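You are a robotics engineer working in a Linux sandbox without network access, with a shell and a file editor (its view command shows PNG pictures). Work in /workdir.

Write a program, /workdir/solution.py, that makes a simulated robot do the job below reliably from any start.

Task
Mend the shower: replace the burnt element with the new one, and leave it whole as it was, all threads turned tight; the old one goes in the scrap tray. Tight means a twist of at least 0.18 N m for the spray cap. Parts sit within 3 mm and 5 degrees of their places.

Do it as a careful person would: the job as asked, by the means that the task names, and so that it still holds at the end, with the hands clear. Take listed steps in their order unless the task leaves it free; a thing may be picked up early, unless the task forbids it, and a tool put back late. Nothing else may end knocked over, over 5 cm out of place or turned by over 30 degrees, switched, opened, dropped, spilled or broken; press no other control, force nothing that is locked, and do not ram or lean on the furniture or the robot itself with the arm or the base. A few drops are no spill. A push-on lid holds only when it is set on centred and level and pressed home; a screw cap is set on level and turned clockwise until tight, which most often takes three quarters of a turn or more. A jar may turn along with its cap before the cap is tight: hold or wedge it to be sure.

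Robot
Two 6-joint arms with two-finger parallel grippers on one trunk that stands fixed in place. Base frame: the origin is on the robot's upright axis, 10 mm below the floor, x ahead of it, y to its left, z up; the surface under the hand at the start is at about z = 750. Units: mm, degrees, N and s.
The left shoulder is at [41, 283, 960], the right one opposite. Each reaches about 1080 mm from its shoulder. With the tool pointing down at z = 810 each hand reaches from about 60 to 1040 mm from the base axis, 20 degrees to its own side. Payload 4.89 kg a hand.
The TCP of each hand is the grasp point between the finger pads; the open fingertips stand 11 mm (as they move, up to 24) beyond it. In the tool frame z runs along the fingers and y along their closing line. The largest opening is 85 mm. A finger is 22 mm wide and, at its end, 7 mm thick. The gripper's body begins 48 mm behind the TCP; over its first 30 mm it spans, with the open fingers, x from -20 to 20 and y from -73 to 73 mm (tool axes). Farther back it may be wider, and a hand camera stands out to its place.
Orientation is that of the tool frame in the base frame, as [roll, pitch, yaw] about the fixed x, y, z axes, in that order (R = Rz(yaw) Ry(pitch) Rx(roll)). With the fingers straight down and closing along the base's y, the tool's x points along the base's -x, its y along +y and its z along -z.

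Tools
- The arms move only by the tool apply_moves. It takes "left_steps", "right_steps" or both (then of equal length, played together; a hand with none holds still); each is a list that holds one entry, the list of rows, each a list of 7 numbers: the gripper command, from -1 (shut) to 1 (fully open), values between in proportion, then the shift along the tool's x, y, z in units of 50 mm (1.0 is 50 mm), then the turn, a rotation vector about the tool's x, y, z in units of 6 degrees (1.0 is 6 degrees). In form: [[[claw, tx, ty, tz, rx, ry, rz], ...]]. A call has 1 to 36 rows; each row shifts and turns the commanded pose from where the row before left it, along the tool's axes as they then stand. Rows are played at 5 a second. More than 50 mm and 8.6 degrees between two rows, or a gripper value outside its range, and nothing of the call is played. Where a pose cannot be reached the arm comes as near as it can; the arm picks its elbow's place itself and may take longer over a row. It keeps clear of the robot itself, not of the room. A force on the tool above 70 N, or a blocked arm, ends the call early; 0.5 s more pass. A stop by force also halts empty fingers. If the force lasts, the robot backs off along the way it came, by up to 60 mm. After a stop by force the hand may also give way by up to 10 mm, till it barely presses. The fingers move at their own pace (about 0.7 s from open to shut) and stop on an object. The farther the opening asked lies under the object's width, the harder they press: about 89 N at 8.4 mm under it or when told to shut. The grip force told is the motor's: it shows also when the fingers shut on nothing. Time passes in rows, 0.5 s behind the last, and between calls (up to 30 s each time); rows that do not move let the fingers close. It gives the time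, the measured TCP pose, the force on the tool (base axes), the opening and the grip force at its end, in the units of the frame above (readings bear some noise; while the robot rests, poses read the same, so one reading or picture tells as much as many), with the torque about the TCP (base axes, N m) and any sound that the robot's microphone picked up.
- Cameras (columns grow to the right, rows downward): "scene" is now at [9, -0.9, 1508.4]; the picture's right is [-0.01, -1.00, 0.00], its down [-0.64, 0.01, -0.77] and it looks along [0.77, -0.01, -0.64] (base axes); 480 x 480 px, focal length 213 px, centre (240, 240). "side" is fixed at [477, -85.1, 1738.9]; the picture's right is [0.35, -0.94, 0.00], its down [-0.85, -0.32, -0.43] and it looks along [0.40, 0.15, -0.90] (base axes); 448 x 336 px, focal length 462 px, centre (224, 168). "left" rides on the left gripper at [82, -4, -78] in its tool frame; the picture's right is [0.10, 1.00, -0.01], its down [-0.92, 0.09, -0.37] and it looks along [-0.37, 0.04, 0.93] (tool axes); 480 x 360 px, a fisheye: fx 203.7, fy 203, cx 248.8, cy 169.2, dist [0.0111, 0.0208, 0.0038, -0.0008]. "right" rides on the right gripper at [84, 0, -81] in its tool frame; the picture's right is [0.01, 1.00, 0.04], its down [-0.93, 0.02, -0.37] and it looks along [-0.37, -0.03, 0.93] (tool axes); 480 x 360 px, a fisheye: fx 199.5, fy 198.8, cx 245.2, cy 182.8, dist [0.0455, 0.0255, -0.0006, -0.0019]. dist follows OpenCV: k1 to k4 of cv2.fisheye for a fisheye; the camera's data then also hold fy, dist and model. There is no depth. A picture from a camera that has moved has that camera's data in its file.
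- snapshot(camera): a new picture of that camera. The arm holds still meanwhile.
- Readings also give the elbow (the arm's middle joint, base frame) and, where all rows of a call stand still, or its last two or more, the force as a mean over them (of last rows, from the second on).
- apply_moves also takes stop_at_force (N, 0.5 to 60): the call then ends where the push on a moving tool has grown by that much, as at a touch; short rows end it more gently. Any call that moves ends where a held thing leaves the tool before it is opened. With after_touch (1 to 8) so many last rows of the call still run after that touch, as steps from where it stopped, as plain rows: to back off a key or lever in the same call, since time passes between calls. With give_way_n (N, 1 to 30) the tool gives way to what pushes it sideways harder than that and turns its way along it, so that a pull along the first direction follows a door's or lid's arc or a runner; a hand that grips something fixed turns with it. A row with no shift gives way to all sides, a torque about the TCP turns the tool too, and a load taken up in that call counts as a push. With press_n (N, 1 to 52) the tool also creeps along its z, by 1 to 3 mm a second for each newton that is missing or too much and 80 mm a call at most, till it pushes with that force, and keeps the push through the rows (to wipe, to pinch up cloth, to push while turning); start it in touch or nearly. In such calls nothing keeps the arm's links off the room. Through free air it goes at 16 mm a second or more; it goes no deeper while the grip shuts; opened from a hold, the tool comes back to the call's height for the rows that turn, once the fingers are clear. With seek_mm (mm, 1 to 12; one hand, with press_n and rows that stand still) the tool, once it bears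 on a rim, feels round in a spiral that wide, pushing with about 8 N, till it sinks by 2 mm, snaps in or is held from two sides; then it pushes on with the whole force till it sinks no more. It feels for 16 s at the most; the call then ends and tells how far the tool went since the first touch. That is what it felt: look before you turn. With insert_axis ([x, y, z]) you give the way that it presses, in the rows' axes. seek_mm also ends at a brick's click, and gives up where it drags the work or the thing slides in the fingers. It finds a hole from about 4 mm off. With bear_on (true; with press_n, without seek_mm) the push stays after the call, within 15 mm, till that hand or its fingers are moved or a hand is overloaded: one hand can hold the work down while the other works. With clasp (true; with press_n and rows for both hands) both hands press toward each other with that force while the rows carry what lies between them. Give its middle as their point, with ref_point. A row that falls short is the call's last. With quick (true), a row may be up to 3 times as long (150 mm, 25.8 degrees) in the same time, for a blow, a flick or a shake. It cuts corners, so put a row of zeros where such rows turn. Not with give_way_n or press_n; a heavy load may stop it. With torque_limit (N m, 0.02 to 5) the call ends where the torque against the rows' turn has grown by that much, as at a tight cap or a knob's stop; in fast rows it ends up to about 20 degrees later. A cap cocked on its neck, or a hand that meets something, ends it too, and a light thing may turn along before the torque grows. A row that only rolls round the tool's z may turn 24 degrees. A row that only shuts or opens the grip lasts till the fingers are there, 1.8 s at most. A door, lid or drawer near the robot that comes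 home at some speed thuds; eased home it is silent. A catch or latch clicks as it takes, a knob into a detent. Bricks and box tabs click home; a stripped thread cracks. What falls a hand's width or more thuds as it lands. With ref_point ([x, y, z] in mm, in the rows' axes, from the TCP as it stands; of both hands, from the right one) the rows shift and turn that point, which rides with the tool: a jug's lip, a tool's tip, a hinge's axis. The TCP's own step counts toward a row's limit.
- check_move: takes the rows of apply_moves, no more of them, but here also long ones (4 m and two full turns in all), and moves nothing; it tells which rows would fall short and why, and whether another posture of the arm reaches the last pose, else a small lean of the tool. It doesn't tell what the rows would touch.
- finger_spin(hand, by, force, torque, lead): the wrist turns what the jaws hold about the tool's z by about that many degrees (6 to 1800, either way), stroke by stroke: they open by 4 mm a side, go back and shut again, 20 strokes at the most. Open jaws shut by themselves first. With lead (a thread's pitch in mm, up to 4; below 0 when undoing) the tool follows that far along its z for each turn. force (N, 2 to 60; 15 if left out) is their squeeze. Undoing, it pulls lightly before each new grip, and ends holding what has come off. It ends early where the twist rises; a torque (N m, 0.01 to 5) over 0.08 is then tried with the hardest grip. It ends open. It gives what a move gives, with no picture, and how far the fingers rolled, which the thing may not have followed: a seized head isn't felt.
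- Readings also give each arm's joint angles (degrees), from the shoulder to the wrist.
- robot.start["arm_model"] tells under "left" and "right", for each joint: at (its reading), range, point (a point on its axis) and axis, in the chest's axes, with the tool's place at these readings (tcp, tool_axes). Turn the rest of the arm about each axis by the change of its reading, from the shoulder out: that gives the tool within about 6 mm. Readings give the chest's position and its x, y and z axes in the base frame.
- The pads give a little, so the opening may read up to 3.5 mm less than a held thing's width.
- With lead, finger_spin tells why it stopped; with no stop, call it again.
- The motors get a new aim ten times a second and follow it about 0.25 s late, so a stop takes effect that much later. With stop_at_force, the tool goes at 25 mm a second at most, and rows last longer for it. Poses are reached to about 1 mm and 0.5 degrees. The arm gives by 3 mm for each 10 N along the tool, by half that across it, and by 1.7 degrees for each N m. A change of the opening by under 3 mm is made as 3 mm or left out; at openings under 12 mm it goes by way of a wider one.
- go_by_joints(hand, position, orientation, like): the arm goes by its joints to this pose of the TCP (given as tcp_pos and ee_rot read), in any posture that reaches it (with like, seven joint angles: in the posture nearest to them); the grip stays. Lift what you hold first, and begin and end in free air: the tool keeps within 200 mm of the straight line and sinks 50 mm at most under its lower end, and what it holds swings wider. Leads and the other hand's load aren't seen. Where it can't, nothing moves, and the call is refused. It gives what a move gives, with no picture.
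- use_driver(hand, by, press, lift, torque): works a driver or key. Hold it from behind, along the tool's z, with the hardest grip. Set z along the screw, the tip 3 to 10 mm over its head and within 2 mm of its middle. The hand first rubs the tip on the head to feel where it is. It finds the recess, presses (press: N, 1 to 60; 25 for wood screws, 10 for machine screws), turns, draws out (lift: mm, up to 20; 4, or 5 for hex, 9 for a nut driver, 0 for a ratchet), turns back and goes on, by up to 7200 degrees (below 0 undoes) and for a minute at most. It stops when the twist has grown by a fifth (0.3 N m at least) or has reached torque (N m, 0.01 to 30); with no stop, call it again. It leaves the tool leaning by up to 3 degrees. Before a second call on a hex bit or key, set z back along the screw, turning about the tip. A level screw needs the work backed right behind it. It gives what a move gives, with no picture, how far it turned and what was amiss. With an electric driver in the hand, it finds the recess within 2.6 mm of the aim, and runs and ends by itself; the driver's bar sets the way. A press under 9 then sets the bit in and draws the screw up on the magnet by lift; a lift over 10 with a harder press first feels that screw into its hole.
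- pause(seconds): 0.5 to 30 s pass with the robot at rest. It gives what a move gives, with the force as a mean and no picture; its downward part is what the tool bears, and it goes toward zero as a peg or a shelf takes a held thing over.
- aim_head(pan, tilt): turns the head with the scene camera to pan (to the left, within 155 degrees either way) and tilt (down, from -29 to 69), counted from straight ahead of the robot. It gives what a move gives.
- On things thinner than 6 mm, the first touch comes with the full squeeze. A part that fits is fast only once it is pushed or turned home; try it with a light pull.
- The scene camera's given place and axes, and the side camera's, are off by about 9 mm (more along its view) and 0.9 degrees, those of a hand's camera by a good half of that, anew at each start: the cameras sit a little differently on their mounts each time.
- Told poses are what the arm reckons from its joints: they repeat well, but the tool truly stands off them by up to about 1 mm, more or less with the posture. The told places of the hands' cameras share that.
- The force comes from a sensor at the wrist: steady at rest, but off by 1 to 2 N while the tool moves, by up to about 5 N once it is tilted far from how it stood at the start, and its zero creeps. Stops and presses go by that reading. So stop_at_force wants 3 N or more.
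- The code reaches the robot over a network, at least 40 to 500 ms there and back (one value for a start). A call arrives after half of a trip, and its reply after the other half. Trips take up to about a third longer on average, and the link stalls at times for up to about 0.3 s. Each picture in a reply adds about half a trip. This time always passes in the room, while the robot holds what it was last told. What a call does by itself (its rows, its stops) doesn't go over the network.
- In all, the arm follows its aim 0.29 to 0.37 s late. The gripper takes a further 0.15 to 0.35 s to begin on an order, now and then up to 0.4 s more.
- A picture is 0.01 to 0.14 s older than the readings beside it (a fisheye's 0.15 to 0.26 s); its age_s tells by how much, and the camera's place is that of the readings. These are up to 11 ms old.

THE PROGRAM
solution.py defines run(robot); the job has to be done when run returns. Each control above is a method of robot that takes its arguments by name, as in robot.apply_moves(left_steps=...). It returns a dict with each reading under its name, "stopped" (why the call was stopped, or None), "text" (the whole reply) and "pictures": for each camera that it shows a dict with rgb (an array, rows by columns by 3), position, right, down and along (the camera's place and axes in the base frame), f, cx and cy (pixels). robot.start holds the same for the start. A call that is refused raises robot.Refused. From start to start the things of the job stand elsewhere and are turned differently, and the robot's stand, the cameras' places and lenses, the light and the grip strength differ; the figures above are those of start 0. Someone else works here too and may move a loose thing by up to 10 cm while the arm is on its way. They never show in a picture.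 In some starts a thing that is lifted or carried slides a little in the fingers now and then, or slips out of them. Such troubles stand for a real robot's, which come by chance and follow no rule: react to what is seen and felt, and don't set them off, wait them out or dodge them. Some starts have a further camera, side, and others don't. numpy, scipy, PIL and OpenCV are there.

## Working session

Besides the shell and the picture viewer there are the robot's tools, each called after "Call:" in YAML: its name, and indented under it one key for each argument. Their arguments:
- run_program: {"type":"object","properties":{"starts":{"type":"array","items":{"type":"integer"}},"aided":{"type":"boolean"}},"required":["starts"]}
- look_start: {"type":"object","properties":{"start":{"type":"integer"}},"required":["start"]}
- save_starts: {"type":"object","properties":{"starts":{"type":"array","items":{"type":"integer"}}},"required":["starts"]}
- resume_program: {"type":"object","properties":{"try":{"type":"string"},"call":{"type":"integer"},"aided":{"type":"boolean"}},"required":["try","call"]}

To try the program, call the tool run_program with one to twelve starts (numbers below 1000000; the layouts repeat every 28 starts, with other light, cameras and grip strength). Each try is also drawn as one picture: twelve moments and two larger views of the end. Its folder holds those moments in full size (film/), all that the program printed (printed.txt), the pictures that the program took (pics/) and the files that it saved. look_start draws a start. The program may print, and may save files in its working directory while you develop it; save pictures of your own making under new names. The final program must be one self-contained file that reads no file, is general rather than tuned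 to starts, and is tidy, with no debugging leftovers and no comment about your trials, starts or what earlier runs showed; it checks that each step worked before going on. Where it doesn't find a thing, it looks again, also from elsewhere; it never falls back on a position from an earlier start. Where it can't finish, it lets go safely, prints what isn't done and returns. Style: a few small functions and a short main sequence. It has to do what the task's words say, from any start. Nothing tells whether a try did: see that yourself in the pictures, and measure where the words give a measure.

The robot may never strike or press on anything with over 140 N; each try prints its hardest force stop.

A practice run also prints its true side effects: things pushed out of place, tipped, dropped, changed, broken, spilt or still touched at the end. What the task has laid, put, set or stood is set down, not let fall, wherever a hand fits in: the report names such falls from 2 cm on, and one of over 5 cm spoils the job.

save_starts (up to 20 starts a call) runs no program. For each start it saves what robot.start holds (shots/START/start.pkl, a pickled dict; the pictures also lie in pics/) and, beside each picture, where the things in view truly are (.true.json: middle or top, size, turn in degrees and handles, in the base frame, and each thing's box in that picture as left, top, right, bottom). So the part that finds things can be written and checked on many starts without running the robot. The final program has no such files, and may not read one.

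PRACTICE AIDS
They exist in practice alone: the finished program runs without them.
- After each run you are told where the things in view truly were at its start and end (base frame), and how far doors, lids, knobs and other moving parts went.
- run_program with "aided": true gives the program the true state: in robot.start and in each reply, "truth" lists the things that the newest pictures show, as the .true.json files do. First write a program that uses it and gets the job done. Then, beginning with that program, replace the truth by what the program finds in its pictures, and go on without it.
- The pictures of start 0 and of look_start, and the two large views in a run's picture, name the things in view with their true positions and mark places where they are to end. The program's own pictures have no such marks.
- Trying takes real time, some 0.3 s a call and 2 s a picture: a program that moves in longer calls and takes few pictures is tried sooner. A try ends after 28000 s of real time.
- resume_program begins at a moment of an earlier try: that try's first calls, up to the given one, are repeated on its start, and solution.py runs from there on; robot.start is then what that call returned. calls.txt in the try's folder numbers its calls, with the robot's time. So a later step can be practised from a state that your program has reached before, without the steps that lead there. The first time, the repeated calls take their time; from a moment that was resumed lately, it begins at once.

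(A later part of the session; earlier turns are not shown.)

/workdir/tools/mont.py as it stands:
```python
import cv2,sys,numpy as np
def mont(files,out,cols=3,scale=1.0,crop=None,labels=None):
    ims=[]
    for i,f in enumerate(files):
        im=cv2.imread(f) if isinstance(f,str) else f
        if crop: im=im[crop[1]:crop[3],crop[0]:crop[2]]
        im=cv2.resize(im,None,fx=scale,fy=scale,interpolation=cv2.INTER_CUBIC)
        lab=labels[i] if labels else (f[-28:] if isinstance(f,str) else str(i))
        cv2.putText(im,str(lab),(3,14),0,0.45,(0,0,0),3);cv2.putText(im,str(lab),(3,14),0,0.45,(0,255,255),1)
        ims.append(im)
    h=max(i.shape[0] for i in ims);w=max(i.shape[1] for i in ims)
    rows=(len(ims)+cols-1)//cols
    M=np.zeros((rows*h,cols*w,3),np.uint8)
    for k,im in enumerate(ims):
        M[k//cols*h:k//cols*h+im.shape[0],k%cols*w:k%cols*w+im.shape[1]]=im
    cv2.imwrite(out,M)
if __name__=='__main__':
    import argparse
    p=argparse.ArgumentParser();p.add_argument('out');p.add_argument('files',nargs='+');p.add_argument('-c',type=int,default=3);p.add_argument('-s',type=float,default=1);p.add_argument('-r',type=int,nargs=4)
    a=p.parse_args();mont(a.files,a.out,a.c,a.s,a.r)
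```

```bash
cd /workdir && cat src/c_table.py src/d_parts.py
```

```text
# ---------------------------------------------------------------- the table and what stands on it

ROUGH_TABLE = 745.
TALLEST = 290.


def grain(view, grid, within):
    """The fine texture that a view shows on a plane, inside a mask."""
    ok = (view.sample(within, grid) > .99) & (norm(grid - view.place, axis=-1) < 900)
    shade = view.sample(np.log(blur(view.grey, .8) + 10), grid) * ok
    fine, coarse = (blur(shade, s) / (blur(ok, s) + 1e-6) for s in (1, 3))
    return np.tanh((fine - coarse) / .015) * ok


def on_table(view, image):
    """The usual value of an image over the middle of the table."""
    middle = patch(np.array([750, 0, ROUGH_TABLE]), 240, 8, X, 2 * Y)
    return np.median(view.sample(image, middle)[view.sample(view.lit, middle) > .99], axis=0)


def plain_regions(view):
    """Numbers the regions of a picture that have the table's tint and no sharp edge in them."""
    shade = np.log(np.float32(view.rgb) + 10)
    fine = blur(shade, 1.1) - blur(shade, 3)
    slope = norm([cv2.Sobel(fine, -1, 1, 0), cv2.Sobel(fine, -1, 0, 1)], axis=0).max(2) / 8
    tint = (blur(shade, 1.5) - on_table(view, shade)).std(2)
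    faint = max(.007, 2.8 * on_table(view, slope))
    edge = ndimage.binary_propagation(slope > 2 * faint, np.ones((3, 3)), slope > faint)
    plain = np.uint8(~edge & (tint < .09) & view.lit & (view.grey < 250))
    return cv2.dilate(np.uint16(ndimage.label(cv2.erode(plain, disc(4)))[0]), disc(4))


def table_height(views, guess=ROUGH_TABLE):
    """The height of the plane on which the textures of all views fall together."""
    plain = [plain_regions(view) > 0 for view in views]

    def agreement(z):
        grid = patch(np.array([750, 0, z]), 450, 5)
        grains = np.array([grain(view, grid, mask) for view, mask in zip(views, plain)])
        return np.sum(grains.sum(0) ** 2) / np.sum(grains ** 2)

    for step in (8, 2, .5):
        guess = max(guess + step * np.arange(-5, 6), key=agreement)
    return guess


def largest(mask):
    blobs = ndimage.label(mask)[0]
    return mask & (blobs == np.bincount(blobs.ravel(), mask.ravel()).argmax())


def hull(mask):
    return cv2.fillConvexPoly(np.zeros(mask.shape, np.uint8), cv2.convexHull(cv2.findNonZero(np.uint8(mask))), 1) > 0


def bare_table(views, grid):
    """For each view, where on the table's plane it sees the bare top: plain, and grained as in the others."""
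    regions = [plain_regions(view) for view in views]
    grains = [grain(view, grid, r > 0) for view, r in zip(views, regions)]
    for view, region, own in zip(views, regions, grains):
        rest, number = sum(grains) - own, np.int32(np.rint(view.sample(region, grid)) * (own != 0))
        terms = own * rest, own ** 2, rest ** 2, own != 0
        both, a, b, size = (np.bincount(number.ravel(), t.ravel())[number] + 1e-9 for t in terms)
        whole = both / np.sqrt(a * b) > .42 + 3 / np.sqrt(size)
        both, a, b, size = (blur(t, 4) + 1e-9 for t in terms)
        yield ndimage.binary_opening(whole & (both / np.sqrt(a * b) > .3), disc(3))


def spot_oblong(views, centre, reach, hue, outline, within):
    """Searches a level plane for a shape of a hue: how well it matches, its middle and its long direction."""
    grid, flat, votes, seen, found = patch(centre, reach, 4), patch(0 * Z, 160, 4), 0, .01, []
    for view in views:
        tone, depth, _ = cv2.split(cv2.cvtColor(view.sample(view.rgb / view.white, grid), cv2.COLOR_RGB2HSV))
        lit = view.sample(view.lit, grid)
        votes, seen = votes + lit * (depth > .3) * (abs(wrap(tone - hue)) < 14), seen + lit
    image = np.float32(np.clip(2.5 * votes / seen - .5, 0, 1) * within(grid))
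    for degrees in range(0, 360, 5):
        out = outline(flat @ level(degrees), flat @ level(degrees + 90))
        inside, around = out < 0, abs(out - 20) < 10
        match = cv2.filter2D(image, -1, inside / inside.sum() - around / around.sum())
        found.append((match.max(), grid.reshape(-1, 3)[match.argmax()], level(degrees)))
    return max(found, key=lambda f: f[0])


def off_tray(along, across):
    return np.maximum(abs(along) - 75, abs(across) - 54)


def off_board(along, across):
    """How far points lie off the bare wood of the board that carries the shower."""
    return np.max([abs(along) - 112, abs(across) - 68, 48 - np.hypot(along - 36, across)], axis=0)


def before_leaflet(points, layers):
    """Which cells lie in the free air over the leaflet's leaning front, found as a plane among the points."""
    points = points[(abs(points[:, 2] - layers[0, 0, 0, 2] - 160) < 130) & (points[:, 0] < 1400)]
    trio = points[np.random.default_rng(0).integers(len(points), size=(3, 500))]
    normals = unit(np.cross(trio[1] - trio[0], trio[2] - trio[0]))
    near = (abs(points @ normals.T - np.sum(normals * trio[0], 1)) < 5) & (abs(abs(normals[:, 2]) - .35) < .2)
    on = points[near[:, near.sum(0).argmax()]]
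    normal = np.linalg.svd(on - on.mean(0), full_matrices=False)[2][2]
    ahead, along = (layers - on.mean(0)) @ normal * np.sign(normal[2]), unit(np.cross(normal, Z))
    first, last = np.percentile(on @ along, [1, 99]) + [-40, 40]
    return (ahead > 8) & (ahead[0] < 30) & (layers @ along > first) & (layers @ along < last)


def on_sight_lines(points, eyes, layers):
    """Which cells lie on the lines along which some points were seen."""
    along = np.linspace(points + 20 * unit(eyes - points), eyes, 150).reshape(-1, 3)
    index = np.roll(along - layers[0, 0, 0], 1, axis=1) / 10 + .5
    return np.histogramdd(index, [np.arange(n + 1) for n in layers.shape[:3]])[0] > 0


def behind(view, image, grid, layers):
    """What an image on the table's grid holds behind the points of the layers, as seen from a view."""
    eye, corner = view.place, grid[0, 0]
    feet = eye + (layers - eye) * (corner[2] - eye[2]) / (layers[..., 2:] - eye[2])
    return np.array([cv2.remap(np.float32(image), where, None, cv2.INTER_LINEAR)
                     for where in np.float32((feet - corner)[..., 1::-1] / 4)])


class Relief:
    """A height map of the table: whatever the pictures do not see the bare top through is solid."""

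    def __init__(self, views, points, eyes, table):
        grid = patch(np.array([800, 0, table]), 800, 4)[75:-75]
        self.cells = patch(np.array([800, 0, table]), 800, 10)[30:-30]
        layers = np.array([self.cells + h * Z for h in np.arange(0, TALLEST, 10)])
        bares = list(bare_table(views, grid))
        top = hull(largest(ndimage.binary_opening(sum(bares) > 1, disc(3))))
        counts = sum(behind(view, np.dstack([bare, top * view.sample(view.lit & (view.grey < 250), grid)]), grid, layers)
                     for view, bare in zip(views, bares))
        through, seen = counts[..., 0], counts[..., 1]
        solid = through < np.clip(.27 * seen, .9, np.where(layers[..., 2] < table + 100, 3.5, 1.9))
        solid &= ~before_leaflet(points, layers)
        solid[5:] &= ~on_sight_lines(points, eyes, layers[5:])
        self.inland = cv2.resize(4 * ndimage.distance_transform_edt(top), self.cells.shape[1::-1])
        self.plainness = through[0] / (seen[0] + 1)
        self.height = np.zeros(self.inland.shape)
        layer = foot = ndimage.binary_dilation(ndimage.binary_opening(solid[0] & (self.inland > 30)))
        for k in range(len(solid)):
            layer = solid[k] & foot & ndimage.binary_dilation(layer)
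            self.height[layer] = 10 * k + 10

    def settle(self, middle, along, half, height):
        """Puts a known height in the place of the estimate, over an oblong."""
        flat = self.cells - middle
        self.height[(abs(flat @ along) < half[0]) & (abs(flat @ np.cross(Z, along)) < half[1])] = height
        self.air = 10 * ndimage.distance_transform_edt(np.arange(0, 450, 10) > ndimage.grey_opening(self.height, 2)[..., None])

    def distance(self, points):
        index = np.moveaxis(points - self.cells[0, 0], -1, 0) / 10
        return ndimage.map_coordinates(self.air, index, order=1, mode='nearest')

    def within(self, points):
        return self.at(self.inland, points) > 10

    def open_ground(self, points):
        """Where a loose part may lie: on the table, and not inside what stands there."""
        return self.within(points) & (self.at(ndimage.grey_erosion(self.height, 5), points) < 60)

    def at(self, image, points):
        """What an image on the map's cells holds under the points."""
        return ndimage.map_coordinates(image, np.moveaxis(points - self.cells[0, 0], -1, 0)[:2] / 10, order=1)


# ---------------------------------------------------------------- the parts, by their looks

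SPRAY_HOLES = np.array([r * level(360 * k / n) for r, n in ((6, 6), (13, 12), (20, 24)) for k in range(n)])
CIRCLE = np.array([level(a) for a in range(0, 360, 15)])
FAINT, LIKELY, MATCH, SURE = .4, .5, .6, .68
PINS = 7. * np.array([X, -X])
STANDING, LYING, ASKEW, AXIAL = (2, 2, 0, 0, 0, 0), (0, 3, 3, 8, 0, 0), (2, 2, 0, 4, 4, 0), (0, 0, 2, 0, 0, 0)


def placed(T, points):
    return points @ T[:3, :3].T + origin(T)


def likeness(image, stencil, mask):
    """How well the masked part of a stencil correlates with an image, at each of its places."""
    stencil = np.float32((stencil - stencil[mask].mean()) * mask)
    mean, square = (cv2.filter2D(i, -1, np.float32(mask / mask.sum())) for i in (image, image ** 2))
    return cv2.filter2D(image, -1, stencil / norm(stencil)) / np.sqrt(mask.sum() * (square - mean ** 2 + .01))


class Part:
    """A round part of the shower, made of cylinders: from, to (counted from its top), radius, tone.

    In its seat its top stands `rise` over the socket. A hand takes it from above with the TCP `depth` under its top,
    or crosswise at its `waist`."""

    def __init__(self, size):
        self.size, self.pose = size, None
        self.astray = self.hemmed_in = self.upturned = False
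        self.length, self.rise, self.waist = size * np.array([self.length, self.rise, self.waist])
        self.pieces = np.array(self.pieces) * [size, size, size, 1]
        self.width, self.radius = 2 * self.pieces[0, 2], self.pieces[:, 2].max()
        self.to_middle = pose(self.length / 2 * Z)

    @property
    def middle(self):
        return origin(self.pose @ self.to_middle)

    @property
    def stands(self):
        return axis(self.pose)[2] < -.9

    def span(self, grip):
        """How wide the part is along the closing line of a hand."""
        return self.length if abs(axis(self.pose) @ grip[:3, 1]) > .7 else self.width

    def lying(self, middle, degrees):
        return frame(middle, Z, level(degrees)) @ inv(self.to_middle)

    def drawing(self, view, T, corner, shape):
        """The part's tones as a view would show them, three times enlarged."""
        canvas, eye = np.zeros(shape, np.float32), (view.place - origin(T)) @ axis(T)
        for start, end, radius, tone in sorted(self.pieces, key=lambda p: -abs(np.clip(eye, p[0], p[1]) - eye)):
            rims = placed(T, np.vstack([radius * CIRCLE + start * Z, radius * CIRCLE + end * Z]))
            outline = cv2.convexHull(np.int32(16 * (3 * (view.project(rims) - corner) + 1)))
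            cv2.fillConvexPoly(canvas, outline, tone, shift=4)
        return canvas

    def fit(self, views, T, steps):
        """How well the part matches the views (up to 1) at its best pose near T, and that pose."""
        middle, crops = T @ self.to_middle, []
        for view in views:
            half = int(view.focal[0] * (self.length / 2 + 22) / norm(origin(middle) - view.place))
            centre = np.rint(view.project(origin(middle)))
            crop = cv2.getRectSubPix(np.float32(self.tone(view)), (2 * half + 1,) * 2, centre)
            crops.append((view, centre - half, cv2.resize(crop, None, fx=3, fy=3)))

        def score(x):
            total = 0
            for view, corner, crop in crops:
                drawn = self.drawing(view, nudged(middle, x) @ inv(self.to_middle), corner, crop.shape)
                near = cv2.dilate(drawn, np.ones((19, 19), np.uint8)) > 0
                a, b = drawn[near], crop[near]
                if len(a):
                    total += np.mean((a - a.mean()) * b) / (a.std() * np.hypot(b.std(), .1) + 1e-9)
            return total / len(crops)

        x, match = climb(score, steps)
        return match, nudged(middle, x) @ inv(self.to_middle)

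    def fit_along(self, views, T, shifts):
        """The same along the part's axis only, beginning at several shifts."""
        return max((self.fit(views, T @ pose(shift * Z), AXIAL) for shift in shifts), key=lambda f: f[0])

    def spot(self, views, centre, reach, within):
        """The pose, on its side on the table about a centre, in which both ends of the part match the views best."""
        grid, flat, found = patch(centre + self.radius * Z, reach, 1.5), patch(0 * Z, 45, 1.5), []
        weights = [view.sample(view.lit, grid) / norm(grid - view.place, axis=-1) ** 4 + 1e-16 for view in views]
        image = np.average([view.sample(self.tone(view), grid) for view in views], axis=0, weights=weights)
        image = cv2.morphologyEx(np.float32(image), cv2.MORPH_TOPHAT, disc(int(self.radius))) * within(grid)
        for degrees in range(0, 360, 15):
            along, across = flat @ level(degrees) + self.length / 2, abs(flat @ level(degrees + 90))
            stencil = blur(sum(t * ((along > a) & (along <= b) & (across < r)) for a, b, r, t in self.pieces), 1.3)
            ends = [(abs(along / self.pieces[-1, 1] - at) < .4) & (across < self.radius + 10) for at in (.2, .8)]
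            match = np.minimum(*(likeness(image, stencil, end) for end in ends))
            found.append((match.max(), self.lying(grid.reshape(-1, 3)[match.argmax()], degrees)))
        return max(found, key=lambda f: f[0])[1]

    def find(self, views, centre, reach, within):
        """Searches the table about a centre: how well the part matches, and its pose."""
        T = self.spot(views, centre, reach, within)
        middle = origin(T @ self.to_middle)
        guesses = [(T, LYING), (self.lying(middle, heading(-axis(T))), LYING),
                   (down(at_height(middle, centre[2] + self.length)), STANDING)]
        views = sorted(views, key=lambda v: norm(v.place - middle) / (v.sample(v.lit, patch(middle, 30, 10)).mean() + .01))
        return max((self.fit(views[:3], *guess) for guess in guesses), key=lambda f: f[0])


class Element(Part):
    name, length, rise, waist, depth = 'new element', 57, 48.6, 29.5, -10.5
    pieces = [(0, 13, 11.5, 1), (13, 42.5, 10.8, .25), (42.5, 46.7, 13, 1)]

    def tone(self, view):
        return np.clip(view.warmth, 0, 1)

    def shows_top(self, view):
        return True

    def pin_roll(self, view, T):
        """The roll, from the x of a pose, of the line through the two pins, from a view of the foot; or None."""
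        r, g, _ = cv2.split(blur(view.rgb, .6) / view.white)
        flat = patch(0 * Z, 18, .5)
        yellow = view.sample(g / (r + .05), placed(T, self.size * flat + self.pieces[-1, 1] * Z))
        brass = np.clip(yellow - np.median(yellow[norm(flat, axis=-1) < 9]) - .06, 0, .15)
        face = ndimage.binary_erosion(hull(largest(ndimage.binary_opening(brass == 0, disc(2)))), disc(2))
        spread, lines = np.linalg.eigh(np.cov(flat[face].T, aweights=brass[face] + 1e-6))
        return heading(lines[:, 2]) if spread[2] > 30 and spread[1] < 10 else None


class BurntElement(Element):
    name = 'burnt element'
    pieces = [(*piece[:3], 1) for piece in Element.pieces]

    def tone(self, view):
        return np.clip(2 - 4 * (view.rgb / view.white).max(2), 0, 1)


class Cup(Part):
    name, length, rise, waist, depth = 'heating cup', 55, 55, 27.5, 12
    pieces = [(0, 55, 19, 1)]

    def tone(self, view):
        blue = np.clip(-3 * view.warmth - .4, 0, 1)
        return np.maximum(blue, ndimage.binary_fill_holes(blue > .1) & (view.grey < 40))

    def shows_top(self, view):
        """Whether the end that is taken for the top is closed: no darker than its rim."""
        face, rim = view.sample(view.grey, placed(self.pose, self.size * np.array([11 * CIRCLE, 17 * CIRCLE])))
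        return np.median(face) > .6 * np.median(rim)


class Cap(Part):
    """Its top is known by the spray holes; where they do not show, it is known by its outline."""

    name, length, rise, waist, depth = 'spray cap', 63, 62.6, 31.5, 16
    pieces = [(0, 63, 27.5, 1)]

    def spot_top(self, view, T, reach):
        """How well the spray holes match about a pose, also a little nearer or farther, and their pose."""
        match, top, size = spot_holes(view, T, reach, self.size * np.array([.91, .955, 1, 1.045, 1.09]))
        return match, pose((origin(top) - view.place) * (self.size / size - 1)) @ top

    def shows_top(self, view):
        return self.spot_top(view, self.pose, 12)[0] > MATCH

    def on_edges(self, view, middles, along):
        """For some middles and one axis: how well the rims and flanks in sight lie on edges (up to 1)."""
        sight = view.place - middles
        side = unit(np.cross(along, sight))
        axes = np.stack([side, np.cross(side, along), np.copysign(1, sight @ along)[:, None] * along], axis=1)
        arc, end = self.radius * CIRCLE[1:12:2], self.length / 2 * Z
        flank = self.radius * X + np.linspace(-.8 * end, .8 * end, len(arc))
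        curves = np.array([arc + end, arc - end, flank, -flank, end - arc])
        pixels = view.project(middles[:, None, None] + curves @ axes[:, None])
        slope = cv2.remap(view.slopes, np.float32(pixels.reshape(len(middles), -1, 2)), None, cv2.INTER_LINEAR)
        slope, run = slope.reshape(pixels.shape), unit(np.gradient(pixels, axis=2))
        strength = norm(slope, axis=-1)
        match = np.mean((strength - 1.5 * abs(np.sum(slope * run, -1))) / (strength + .008), axis=2)
        _, mantle, face = np.clip((np.sum(axes * sight[:, None], -1) - [0, self.radius, end[2]]) / 50, 0, 1).T
        colourless = abs(view.sample(view.warmth, middles[None])[0]) < .5
        return 1.3 * colourless * np.average(match.T, axis=0, weights=[mantle ** 0, mantle, mantle, mantle, face])

    def fit(self, views, T, steps):
        if axis(T)[2] < -.5:
            match, top = self.spot_top(views[0], T, 12)
            if match > MATCH or steps == AXIAL:
                return match * (match > MATCH), fit_holes(views, top, self.size, [.7, .7, 1, 0, 0, 2, 0])[0]

        def score(x):
            middle = nudged(T @ self.to_middle, x)
            return np.mean([self.on_edges(view, origin(middle)[None], axis(middle)) for view in views])

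        x, match = climb(score, steps)
        return match, nudged(T @ self.to_middle, x) @ inv(self.to_middle)

    def find(self, views, centre, reach, within):
        match, top = self.spot_top(views[0], down(centre + self.length * Z), reach)
        if match > MATCH:
            return match, top
        places, found = patch(centre, reach, 4).reshape(-1, 3), []
        guesses = [(self.lying(self.radius * Z, degrees), LYING) for degrees in range(0, 180, 12)]
        for T, steps in guesses + [(down(self.length * Z), STANDING)]:
            best = np.argmax(within(places) * self.on_edges(views[0], places + origin(T @ self.to_middle), axis(T)))
            found.append(self.fit(views, pose(places[best]) @ T, steps))
        return max(found, key=lambda f: f[0])


def spot_holes(view, T, reach, sizes):
    """Searches the plane of a pose for the cap's spray holes: how well they match, their pose and size."""
    grid, found = patch(origin(T), reach + 25, .5, T[:3, 0], T[:3, 1]), []
    shade = blur(np.log(view.sample(view.grey, grid) + 5), 1.8)
    xx, xy, yy = (cv2.Sobel(shade, -1, a, b) for a, b in ((2, 0), (1, 1), (0, 2)))
    dots = blur(np.tanh(np.maximum((xx + yy) / 2 - np.hypot((xx - yy) / 2, xy), 0) / .018), 1.2)
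    for size, spin in itertools.product(sizes, range(-28, 30, 4)):
        stencil = np.zeros((101, 101), np.float32)
        stencil[tuple(np.int32(50.5 + 2 * size * placed(turn(spin * Z), SPRAY_HOLES)).T[:2])] = .11
        _, match, _, (col, row) = cv2.minMaxLoc(cv2.filter2D(dots, -1, blur(stencil, 1.5) - blur(stencil, 4)))
        found.append((match, pose(grid[row, col], T[:3, :3]) @ turn(spin * Z), size))
    return max(found, key=lambda f: f[0])


def fit_holes(views, T, size, steps):
    """The cap's pose and size at which its spray holes lie best on the dark dots."""
    shades = [np.log(view.grey + 5) for view in views]
    darks = [np.minimum(blur(shade, 2.5) - blur(shade, .8), .3) for shade in shades]

    def score(x):
        holes = placed(nudged(T, x), SPRAY_HOLES[None] * (size + x[6]))
        return np.mean([view.sample(dark, holes) for view, dark in zip(views, darks)])

    x, _ = climb(score, steps, 3)
    return nudged(T, x), size + x[6]


def nearest_to_rays(views, points):
    """The point at which the rays from the views through their points meet."""
    squares = [np.eye(3) - np.outer(*[unit(p - view.place)] * 2) for view, p in zip(views, points)]
    return np.linalg.solve(sum(squares), sum(square @ p for square, p in zip(squares, points)))


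def fit_socket(views, T, size):
    """How well the socket's two brass rings match near a pose (up to 1), and their pose, with x along their line."""
    points = np.vstack([size * PINS[:, None] + r * CIRCLE for r in (3.1, 1, 5.4)])
    pattern = unit(np.repeat([4, -1, -3], 2 * len(CIRCLE)))
    glows = [np.float32(np.maximum(view.rgb / view.white @ [1, 0, -1], 0)) for view in views]

    def score(T):
        seen = np.array([view.sample(glow, placed(T, points)).ravel() for view, glow in zip(views, glows)])
        return np.mean(unit(seen - seen.mean(1, keepdims=True)) @ pattern)

    offsets = itertools.product((-1.5, 0, 1.5), (-1.5, 0, 1.5), range(-6, 7, 2), [0], [0], range(0, 180, 12))
    T = max((nudged(T, x) for x in offsets), key=score)
    x, match = climb(lambda x: score(nudged(T, x)), [.6, .6, 1, 0, 0, 5], 3)
    return match, nudged(T, x)
```

```bash
cd /workdir && cat tools/lg.sh tools/sm.sh tools/debug_tail.py tools/ed.py; ls runs | tail -12; tools/lg.sh 023_start55 120 150 200
```

```text
#!/bin/bash
# compact log: lg.sh run from to
awk -v a=${2:-0} -v b=${3:-9999} '{ if ($1 ~ /^[0-9]+$/) n=$1+0; if (n>=a && n<=b) print }' /workdir/runs/$1/log.txt | grep -v -E '(travel|move|draw_back/move) [LR] 3 ' | sed -E 's/the force on the tool changed by as much as was asked[^[]*/force /; s/\((left|right) hand\)://; s/stop_at_force/saf/; s/ +/ /g; s/\[ /[/g' | cut -c1-${4:-210}
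#!/bin/bash
# per-run summary: snap, final torque, troubles
cd /workdir; for f in runs/$1*/log.txt; do echo -n "$(echo $f | sed -E 's/.*start([0-9]+).*/\1/'): snap@$(grep 'heard.*snap' $f | sed -E "s/.*\{'[a-z_]+': ([0-9]+).*/\1/" | tr '\n' ',') Tz$(grep 'tighten_cap/twist' $f | tail -1 | sed -E 's/.*Tz ([-0-9.]+).*/\1/') $(grep -h PULL $f); "; done; echo
grep -E '!!|TROUBLE|Error' runs/$1*/log.txt | sed -E 's/runs.[0-9]+_start//; s/.log.txt//; s/ +/ /g; s/\[ /[/g' | uniq -c | sed -E 's/^ +1 //' | cut -c1-170


# ======== development wrapper (not part of the final program)
import pickle, traceback, sys, time
np.set_printoptions(suppress=True, precision=1, linewidth=200)
_LOG = []
def _log(*a): _LOG.append(' '.join(str(x) for x in a))
def _T(T): return 'None' if T is None else '%s ax%s' % (np.round(origin(T), 1), np.round(np.degrees(np.arcsin(np.clip(axis(T), -1, 1))), 1))
def _where():
    f = sys._getframe(2); o = []
    while f:
        n = f.f_code.co_name
        if f.f_globals is globals() and n[0] not in '_<' and n not in ('play', 'run', 'follow', 'look', 'attempt'): o.append(n)
        f = f.f_back
    return '/'.join(o[::-1])
class _Rec:
    def __init__(s, robot): s.r = robot; s.start = robot.start; s.Refused = robot.Refused; s.calls = []; s.last = {}
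    def __getattr__(s, name):
        def _call(**k):
            try: r = getattr(s.r, name)(**k)
            except s.Refused as e:
                s.calls.append((name, k, str(e))); _log('REFUSED', e); raise
            s.calls.append((name, k, r)); n = len(s.calls)
            if name == 'snapshot':
                t = r.get('truth') or []
                t = t.get('things', []) if isinstance(t, dict) else t
                _log(n, _where(), 'SNAP', k['camera'], '; '.join('%s %s y%s t%s' % (x['name'][:9], [int(c) for c in x['centre']], int(x['yaw']), x['tilt']) for x in t if any(w in x['name'] for w in ('element', 'cap', 'cup'))))
            else:
                h = 'left' if 'left_steps' in k or k.get('hand') == 'left' else 'right'
                extra = [l for l in r['text'].split('\n') if not l.startswith(('left_', 'right_', 'chest', 'head ', 'time_s', 'left joints', 'right joints', 'hardest', 'stops so', 'stopped in'))]
                _log(n, 't%.0f' % r['time_s'], _where(), h[0].upper(), len(k.get(h + '_steps', [[]])[0]), {a: b for a, b in k.items() if 'steps' not in a} or '', np.array(r[h + '_tcp_pos']), np.array(r[h + '_ee_rot']),
                     'F', np.array(r[h + '_contact_force']), 'Tz', r[h + '_torque'][2], 'w', r[h + '_gripper_width'], 'g', r[h + '_grasp_force'], ('STOP ' + r['stopped'][11:150]) if r['stopped'] else '', extra or '')
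            if name != 'snapshot': s.watch(n, r)
            return r
        return _call
    def watch(s, n, r):
        t = r.get('truth') or []
        for x in (t.get('things', []) if isinstance(t, dict) else t):
            if 'centre' not in x: continue
            c = np.array(x['centre'], float); now = ('base', c, x['tilt'])
            for h in ('left', 'right'):
                T = pose(r[h + '_tcp_pos'], Rotation.from_euler('xyz', r[h + '_ee_rot'], degrees=True).as_matrix())
                ld = _B and _B[0].hands[h == 'right'].load
                if ld and ld.name == x['name']: now = (h, origin(inv(T) @ pose(c)), x['tilt'])
            was = s.last.get(x['name'])
            if was and was[0] == now[0] and norm(was[1] - now[1]) > (3.6 if now[0] != 'base' else 4):
                _log('   !!', 'MOVED' if now[0] == 'base' else 'SLID', x['name'], now[0], was[1], was[2], '->', now[1], now[2], 'at', n, _where())
            s.last[x['name']] = now
_B = []
_binit = Bench.__init__
def _b2(s, r): _binit(s, r); _B[:] = [s]
Bench.__init__ = _b2
def _spy(owner, name, show):
    f = owner[name] if isinstance(owner, dict) else owner.__dict__[name]
    def _g(*a, **k):
        r = f(*a, **k); _log('   >', name, show(r, *a)); return r
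    if isinstance(owner, dict): owner[name] = _g
    else: setattr(owner, name, _g)
for _c in (Part, Cap):
    for _n in ('fit', 'find'):
        if _n in _c.__dict__: _spy(_c, _n, lambda r, s, v, T, *a: '%s %.2f mid %s' % (s.name, r[0], _T(r[1] @ s.to_middle)) + (' d %s %s' % (np.round(origin(inv(T @ s.to_middle) @ r[1] @ s.to_middle), 1), np.round(turn_between(T, r[1]), 1)) if np.ndim(T) == 2 else ''))
_spy(globals(), 'inspect', lambda r, h: _T(h.hold))
_spy(globals(), 'measure_element', lambda r, h: '%s roll %s' % (_T(h.hold), r))
_spy(globals(), 'height_in_shower', lambda r, b, p: '%s %s' % (p.name, r))
_spy(globals(), 'fit_socket', lambda r, v, T, s: '%.3f %s hd %.0f guess %s' % (r[0], _T(r[1]), heading(r[1][:3, 0]), _T(T)))
for _n in ('free_yaws', 'meeting_place', 'table_height'): _spy(globals(), _n, lambda r, *a: r)
_spy(globals(), 'fit_holes', lambda r, v, *a: '%s size %.3f' % (_T(r[0]), r[1]))
_init = Trouble.__init__
def _tinit(s, *a): _init(s, *a); _log('TROUBLE', _where(), *a)
Trouble.__init__ = _tinit
_run = run
def run(robot):
    rec = _Rec(robot); t0 = time.time()
    try: _run(rec)
    except Exception:
        _log(traceback.format_exc()); print(traceback.format_exc()[-400:])
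    if not getattr(robot, 'replay', False) is True:
        open('log.txt', 'w').write('\n'.join(_LOG) + '\n')
        pickle.dump((rec.start, rec.calls), open('calls.pkl', 'wb'))
    print('calls', len(rec.calls), 'real %.0f s cpu %.0f s' % (time.time() - t0, time.process_time()))
def sub(f,old,new):
    p='/workdir/src/'+f+'.py' if '/' not in f else f; s=open(p).read(); assert s.count(old)==1,(f,s.count(old),old[:60]); open(p,'w').write(s.replace(old,new))
def span(f,a,b,new):
    p='/workdir/src/'+f+'.py' if '/' not in f else f; s=open(p).read(); i=s.index(a); j=s.index(b,i+1) if b else len(s); open(p,'w').write(s[:i]+new+s[j:])
022_start46
022_start52
023_start34
023_start43
023_start44
023_start47
023_start49
023_start50
023_start51
023_start53
023_start54
023_start55
120 t311 scrap_burnt/take_up/take_out/lift_out R 2 [826.6 -102.5 872.6] [179.6 0.2 180. ] F [0.7 0.3 -0.7] Tz 0.01 w 21.3 g 55.4 
121 t312 scrap_burnt/take_up/take_out/lift_out R 2 [826.7 -102.5 873.2] [179.6 0.2 180. ] F [0.7 0.3 -0.6] Tz 0.01 w 21.3 g 55.8 
122 t314 scrap_burnt/take_up/take_out/lift_out R 2 [826.5 -102.4 874.2] [179.6 0.2 180. ] F [0.6 0.4 -0.6] Tz 0.01 w 21.3 g 54.8 
123 t315 scrap_burnt/take_up/take_out/lift_out R 2 [826.5 -102.4 875.4] [179.6 0.2 180. ] F [0.4 0.5 -0.4] Tz 0.01 w 21.3 g 55.6 
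124 t316 scrap_burnt/take_up/take_out/lift_out R 2 [826.5 -102.6 876.2] [179.6 0.2 180. ] F [0.2 0.6 -0.5] Tz 0.0 w 21.3 g 54.8 
125 t318 scrap_burnt/take_up/take_out/lift_out R 2 [826.4 -102.4 877.7] [179.6 0.2 180. ] F [0.4 0.9 -0.3] Tz -0.01 w 21.3 g 55.4 
126 t319 scrap_burnt/take_up/take_out/lift_out R 2 [826.6 -103.7 878.6] [179.6 0.2 180. ] F [-0.1 0.6 -0.7] Tz -0.01 w 21.3 g 55.2 
PULL max 1 grip 55 moved 23.8
127 t322 scrap_burnt/take_up/take_out/lift_out/lift_out/feel R 9 {'saf': 60} [826.8 -103.4 900.1] [179.6 0.2 180. ] F [0.2 0.7 -0.6] Tz -0.01 w 21.3 g 55.2 
128 t324 scrap_burnt/take_up/take_out/jaws R 3 [826.8 -103.4 899.9] [179.6 0.2 180. ] F [0.2 0.6 -0.5] Tz -0.01 w 21.3 g 34.9 
129 t329 scrap_burnt/look_at_tray/look_at/travel R 22 [831.8 77.3 1071.6] [165. -1.9 120.5] F [1. 1.5 0.1] Tz 0.0 w 21.3 g 34.9 
131 scrap_burnt/look_at_tray/look_at SNAP right heating c [630, 40, 757] y-95 t0; new eleme [816, -355, 742] y102 t92; spray cap [600, -110, 760] y27 t0; burnt ele [842, 84, 1035] y-156 t15
132 t335 scrap_burnt/set_down/bring/travel R 24 [834.6 102.3 1140. ] [155.1 28. 171.2] F [0.9 1.2 -0.6] Tz -0.01 w 21.3 g 35.3 ['right hand out of reach, approached as far as the arm can: row 11 (row 
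133 t336 scrap_burnt/set_down/bring/travel R 24 [834.7 102.2 1139.7] [155.6 28. 171.4] F [1. 1.5 -0.6] Tz -0.03 w 21.3 g 34.8 ['right hand out of reach, approached as far as the arm can: row 1 (row 1:
134 t338 scrap_burnt/set_down/bring/travel R 24 [834.7 102.2 1139.8] [155.6 28. 171.4] F [1.1 1.7 -0.6] Tz -0.03 w 21.3 g 35.1 ['right hand out of reach, approached as far as the arm can: row 1 (row 1
135 t339 scrap_burnt/set_down/lower/feel R 31 {'saf': 4.0} [834.7 102.2 1139.8] [155.6 28. 171.4] F [1.1 1.4 -0.6] Tz -0.01 w 21.3 g 35.1 ['right hand out of reach, approached as far as the arm can: r
136 t340 scrap_burnt/set_down/lower/feel R 30 {'saf': 4.0} [834.7 102.2 1139.8] [155.6 28. 171.4] F [1.2 1.5 -0.6] Tz -0.01 w 21.3 g 35.0 ['right hand out of reach, approached as far as the arm can: r
137 t341 scrap_burnt/set_down/lower/feel R 30 {'saf': 4.0} [835.5 101.5 1139.5] [155.6 28. 171.4] F [0.8 1.5 -0.8] Tz -0.02 w 21.3 g 35.0 ['right hand out of reach, approached as far as the arm can: r
138 t350 scrap_burnt/set_down/lower/feel R 36 {'saf': 4.0} [835.4 101.6 1139.7] [155.6 28. 171.4] F [0.8 1.6 -0.7] Tz -0.04 w 21.3 g 35.5 
139 t358 scrap_burnt/set_down/lower/feel R 36 {'saf': 4.0} [835.4 101.6 1139.7] [155.6 28. 171.4] F [0.8 1.7 -1. ] Tz -0.04 w 21.3 g 35.6 
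140 t366 scrap_burnt/set_down/lower/feel R 36 {'saf': 4.0} [835.4 101.6 1139.7] [155.6 28. 171.4] F [1. 1.8 -1. ] Tz -0.04 w 21.3 g 35.0 
141 t374 scrap_burnt/set_down/lower/feel R 35 {'saf': 4.0} [835.4 101.6 1139.7] [155.6 28. 171.4] F [0.8 1.8 -0.9] Tz -0.05 w 21.3 g 35.0 
142 t382 scrap_burnt/set_down/lower/feel R 35 {'saf': 4.0} [835.4 101.6 1139.7] [155.6 28. 171.4] F [1.1 1.5 -1. ] Tz -0.02 w 21.3 g 35.4 
143 t390 scrap_burnt/set_down/lower/feel R 35 {'saf': 4.0} [835.4 101.6 1139.7] [155.6 28. 171.4] F [1. 1.6 -1. ] Tz -0.04 w 21.3 g 35.1 
144 t398 scrap_burnt/set_down/lower/feel R 35 {'saf': 4.0} [835.4 101.6 1139.7] [155.6 28. 171.4] F [1. 1.6 -0.9] Tz -0.03 w 21.3 g 35.5 
145 t406 scrap_burnt/set_down/lower/feel R 35 {'saf': 4.0} [866.5 88.3 1120. ] [145.5 22.2 153.4] F [1.4 1.8 -0.4] Tz -0.03 w 21.3 g 35.4 
146 t414 scrap_burnt/set_down/lower/feel R 35 {'saf': 4.0} [899.9 73.5 1100.5] [137.9 13.4 136.9] F [1.1 1.7 -1.3] Tz -0.06 w 21.3 g 35.5 
147 t416 scrap_burnt/set_down/move R 4 [899.8 73.8 1140.5] [137.9 13.4 136.9] F [0.8 1.9 -1.4] Tz -0.09 w 21.3 g 35.2 
TROUBLE scrap_burnt/set_down the burnt element did not come to rest where it should
TROUBLE scrap_burnt/look_at_tray/look_at the right camera cannot get over the place
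148 t419 scrap_burnt/look_at_tray/look_at/travel R 9 [851.4 88.5 1004.3] [165.1 -1.9 120. ] F [1.3 0.8 -0.2] Tz 0.02 w 21.3 g 35.4 
150 scrap_burnt/look_at_tray/look_at SNAP right heating c [630, 40, 757] y-95 t0; new eleme [816, -355, 742] y102 t92; spray cap [600, -110, 760] y27 t0; burnt ele [860, 94, 967] y-156 t15
```

```bash
cd /workdir && grep -E '^(132|133|151|152) ' runs/023_start55/log.txt | cut -c1-900; python3 - <<'E'
import pickle,numpy as np
s,c=pickle.load(open('runs/023_start55/calls.pkl','rb'))
for n in (128,129,130,132,133,146,148):
    r=c[n-1][2]; print(n,r['right_joint angles'],r['right_elbow'],r['right_tcp_pos'],r['left_tcp_pos'])
t=c[130][2]['truth']; t=t['things'] if isinstance(t,dict) else t
print([(x['name'],x.get('centre')) for x in t])
E
grep -l 'out of reach' runs/02*/log.txt
```

```text
132 t335 scrap_burnt/set_down/bring/travel R 24  [ 834.6  102.3 1140. ] [155.1  28.  171.2] F [ 0.9  1.2 -0.6] Tz -0.01 w 21.3 g 35.3  ['right hand out of reach, approached as far as the arm can: row 11 (row 11: the arm would meet the other arm; short by 2.0 mm and 4.0 degrees)']
133 t336 scrap_burnt/set_down/bring/travel R 24  [ 834.7  102.2 1139.7] [155.6  28.  171.4] F [ 1.   1.5 -0.6] Tz -0.03 w 21.3 g 34.8  ['right hand out of reach, approached as far as the arm can: row 1 (row 1: the arm would meet the other arm; short by 3.0 mm and 7.0 degrees)']
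151 t426 scrap_burnt/set_down/bring/travel R 25  [ 848.2  111.4 1140. ] [154.1  32.2 172. ] F [ 1.3  1.8 -1.1] Tz -0.03 w 21.3 g 35.3  ['right hand out of reach, approached as far as the arm can: row 14 (row 14: the arm would meet the other arm; short by 3.0 mm and 8.0 degrees)']
152 t427 scrap_burnt/set_down/bring/travel R 25  [ 848.4  111.4 1139.8] [154.1  32.2 172. ] F [ 1.4  2.  -0.9] Tz -0.05 w 21.3 g 34.6  ['right hand out of reach, approached as far as the arm can: row 1 (row 1: the arm would meet the other arm; short by 3.0 mm and 8.0 degrees)']
128 [13.1, 51.8, 0.0, 50.2, 102.2, 89.7, 13.1] [384.1, -337.8, 1223.0] [826.8, -103.4, 899.9] [700.1, 40.2, 867.4]
129 [23.4, 61.8, 0.0, 10.5, 87.0, 86.4, 83.7] [401.1, -265.0, 1160.9] [831.8, 77.3, 1071.6] [700.2, 40.3, 867.4]
130 [23.6, 64.5, 0.0, 4.9, 84.0, 87.0, 84.2] [409.1, -259.9, 1143.1] [833.8, 77.4, 1071.6] [700.1, 40.2, 867.4]
132 [23.9, 46.0, 0.0, 41.2, 123.4, 82.8, 28.7] [337.0, -289.8, 1255.0] [834.6, 102.3, 1140.0] [700.1, 40.2, 867.4]
133 [24.0, 46.2, 0.0, 40.8, 122.9, 83.3, 28.6] [337.0, -289.0, 1254.0] [834.7, 102.2, 1139.7] [700.1, 40.2, 867.4]
146 [20.5, 51.2, 0.0, 41.6, 135.9, 81.8, 61.7] [368.0, -298.0, 1226.0] [899.9, 73.5, 1100.5] [700.1, 40.1, 867.5]
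148 [23.6, 65.2, 0.0, 13.8, 93.7, 86.5, 84.3] [411.0, -259.1, 1138.1] [851.4, 88.5, 1004.3] [700.1, 40.1, 867.4]
[('heating cup', [630.0, 40.0, 757.0]), ('new element', [816.0, -355.0, 742.0]), ('spray cap', [600.0, -110.0, 760.0]), ('burnt element', [842.0, 84.0, 1035.0]), ('scrap', None), ('scrap tray', [862.0, 185.0, 746.0]), ('hand torch', [658.0, 320.0, 814.0]), ('leaflet', [1075.0, -25.0, 867.0]), ('cotton pad pack', [821.0, 446.0, 823.0])]
runs/020_start0/log.txt
runs/020_start14/log.txt
runs/020_start21/log.txt
runs/020_start27/log.txt
runs/020_start3/log.txt
runs/020_start6/log.txt
runs/020_start8/log.txt
runs/021_start29/log.txt
runs/021_start30/log.txt
runs/021_start32/log.txt
runs/021_start35/log.txt
runs/021_start39/log.txt
runs/021_start40/log.txt
runs/021_start48/log.txt
runs/021_start52/log.txt
runs/022_start28/log.txt
runs/022_start30/log.txt
runs/022_start32/log.txt
runs/022_start34/log.txt
runs/022_start36/log.txt
runs/022_start38/log.txt
runs/022_start41/log.txt
runs/022_start42/log.txt
runs/022_start46/log.txt
runs/022_start52/log.txt
runs/023_start34/log.txt
runs/023_start43/log.txt
runs/023_start47/log.txt
runs/023_start49/log.txt
runs/023_start50/log.txt
runs/023_start51/log.txt
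runs/023_start53/log.txt
runs/023_start54/log.txt
runs/023_start55/log.txt
```

```bash
cd /workdir && cat tools/dev.py | head -120
```

```text
import pickle,glob,sys,os,time
sys.path.insert(0,'/workdir/tools')
from mont import mont
def load_src(g,upto='z'):
    for f in sorted(glob.glob('/workdir/src/*.py')):
        if os.path.basename(f)[0]<=upto: exec(compile(open(f).read(),f,'exec'),g)
STARTS=[0,4,5,7,9,12,17,18,20,24,26,27]
def survey(s): return pickle.load(open(f'/workdir/runs/012_start{s}/data.pkl','rb'))
import numpy as np
np.set_printoptions(suppress=True,precision=2,linewidth=160)
def views_of(s,g,tags=None):
    data,T=survey(s); f=f'/workdir/v/mounts{s}.npy'
    M=np.load(f) if os.path.exists(f) else np.zeros((2,6)); V=[]; Wh=np.ones((2,3))
    for d in data:
        if d['cam'] in('left','right'):
            v=g['View'](d['pic'],M[int(d['cam']=='right')],Wh[int(d['cam']=='right')]); v.tag=d['tag']; v.cam=d['cam']; v.tool=(d['p'],d['R']); V.append(v)
    if not os.path.exists(f): g['calibrate'](V,M); np.save(f,M)
    for k,c in enumerate(('left','right')): Wh[k]=np.median([g['on_table'](v,v.rgb) for v in V if v.cam==c and v.tag=='survey'],0)
    return [v for v in V if tags is None or v.tag in tags],T,M
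import json
def saved():
    for f in sorted(glob.glob('/workdir/shots/*/start.pkl'),key=lambda f:int(f.split('/')[-2])):
        s=int(f.split('/')[-2]); T={}
        for j in glob.glob(f'/workdir/shots/{s}/pics/*.true.json'):
            t=json.load(open(j)); t=t.get('things',t) if isinstance(t,dict) else t
            for x in t: T[x['name']]=x
        yield s,f,T
class Done(BaseException): pass
class Replay:
    """Feeds recorded replies back to the program; stops after `upto` calls or when the calls differ."""
    class Refused(Exception): pass
    def __init__(s,run,upto=10**9):
        s.start,s.calls=pickle.load(open(glob.glob(f'/workdir/runs/{run}*/calls.pkl')[0] if '_' not in run else f'/workdir/runs/{run}/calls.pkl','rb')); s.n=0; s.upto=upto
    def __getattr__(s,name):
        def f(**k):
            if s.n>=min(s.upto,len(s.calls)) or s.calls[s.n][0]!=name: raise Done()
            s.n+=1; return s.calls[s.n-1][2]
        return f
def bench_of(run,g):
    """Bench after the measuring steps of a recorded run, view(n) for call n, truth(n), tool(n,hand)."""
    r=Replay(run); b=g['Bench'](r); f=f'/workdir/runs/{run}/cal.pkl'
    def view(n):
        (c,p),=r.calls[n-1][2]['pictures'].items(); h=b.hands[int(c=='right')]; v=g['View'](p,h.mount,h.white); v.cam=c; return v
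    def truth(n):
        t=r.calls[n-1][2].get('truth') or []; t=t.get('things',[]) if isinstance(t,dict) else t
        return {x['name']:x for x in t}
    def tool(n,name):
        for m in range(n-1,-1,-1):
            if r.calls[m][0]!='snapshot':
                h=b.hands[int(name=='right')]; h.read(r.calls[m][2]); return h.pose
    if os.path.exists(f): m,w,b.table,b.size,b.socket=pickle.load(open(f,'rb'))
    else:
        b.size=1
        try: g['survey_table'](b); g['measure_shower'](b); b.size=b.cap.size
        except (Done,g['Trouble']) as e: print('replay ended at',r.n,repr(e))
        m,w=b.mounts.copy(),[h.white.copy() for h in b.hands]; pickle.dump((m,w,b.table,b.size,b.socket),open(f,'wb'))
    b.mounts[:]=m
    for h,x in zip(b.hands,w): h.white[:]=x
    return b,view,truth,tool
def crop(g,v,p,half=50,k=3,img=None,outl=(),pts=()):
    import cv2
    im=v.rgb[:,:,::-1] if img is None else cv2.cvtColor(np.uint8(np.clip(img,0,1)*255),cv2.COLOR_GRAY2BGR)
    im=cv2.resize(np.ascontiguousarray(im),None,fx=k,fy=k,interpolation=cv2.INTER_CUBIC); P=lambda q:np.int32(np.rint(k*v.project(q)+(k-1)/2))
    for part,T in outl:
        for a,b,rr,_ in part.pieces: cv2.polylines(im,[cv2.convexHull(P(g['placed'](T,np.vstack([rr*g['CIRCLE']+a*g['Z'],rr*g['CIRCLE']+b*g['Z']]))))],True,(0,255,0))
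    for q in pts: cv2.circle(im,tuple(map(int,P(q))),1,(255,0,255),-1)
    return cv2.getRectSubPix(im,(2*half*k,)*2,tuple(map(float,P(p))))
def snaps(run,word):
    return [int(l.split()[0]) for l in open(f'/workdir/runs/{run}/log.txt') if ' SNAP ' in l and all(w in l.split()[1] for w in word.split())]
def relief_of(run,g):
    r=Replay(run); b=g['Bench'](r); g['survey_table'](b); g['measure_shower'](b); return b
def all_truth(run):
    r=Replay(run); T={}
    for c in [(0,0,r.start)]+r.calls[:45]:
        t=c[2].get('truth') or []; t=t.get('things',[]) if isinstance(t,dict) else t
        for x in t: T.setdefault(x['name'],x)
    return T
def draw_relief(r,T={},k=5):
    import cv2
    im=cv2.applyColorMap(np.uint8(r.height/290*255),cv2.COLORMAP_TURBO); im[r.inland==0]//=3
    im=np.ascontiguousarray(cv2.resize(im,None,fx=k,fy=k,interpolation=cv2.INTER_NEAREST)[::-1,::-1]); c0=r.cells[-1,-1]
    for n,x in T.items():
        if 'centre' in x:
            p=(c0-x['centre'])[1::-1]/10*k+k/2; cv2.circle(im,tuple(map(int,p)),3,(255,255,255),-1); cv2.putText(im,'%s %d'%(n[:9],x['foot_top_z'][1]-c0[2]),tuple(map(int,p+[4,0])),0,.35,(255,255,255))
    return im
def cached(g):
    """name, views, points, table, truth for each cached survey (one per start)"""
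    seen=set()
    for f in sorted(glob.glob('/workdir/cache/*.pkl'))[::-1]:
        s=f.split('start')[1][:-4]
        if s in seen: continue
        seen.add(s); pics,M,W,pts,table,T=pickle.load(open(f,'rb'))
        yield s,[g['View'](p,M[int(c=='right')],W[int(c=='right')]) for c,p in pics],pts,table,T
def tagged(run,g):
    """bench, {name: part}, [(n, tag, view, poses, truth)] of an experiment run"""
    b,view,truth,tool=bench_of(run,g); parts={k.name:k(b.size) for k in (g['Cap'],g['Cup'],g['BurntElement'],g['Element'])}
    return b,parts,[(n,tag,view(n),P,truth(n)) for n,tag,P,_ in pickle.load(open(f'/workdir/runs/{run}/poses.pkl','rb'))]
XRUNS=['019_start%d'%s for s in (3,4,5,7,9)]
def relief_cached(run,g):
    f=f'/workdir/runs/{run}/relief.pkl'
    if not os.path.exists(f): pickle.dump(relief_of(run,g).relief.__dict__,open(f,'wb'))
    r=g['Relief'].__new__(g['Relief']); r.__dict__=pickle.load(open(f,'rb')); return r
```

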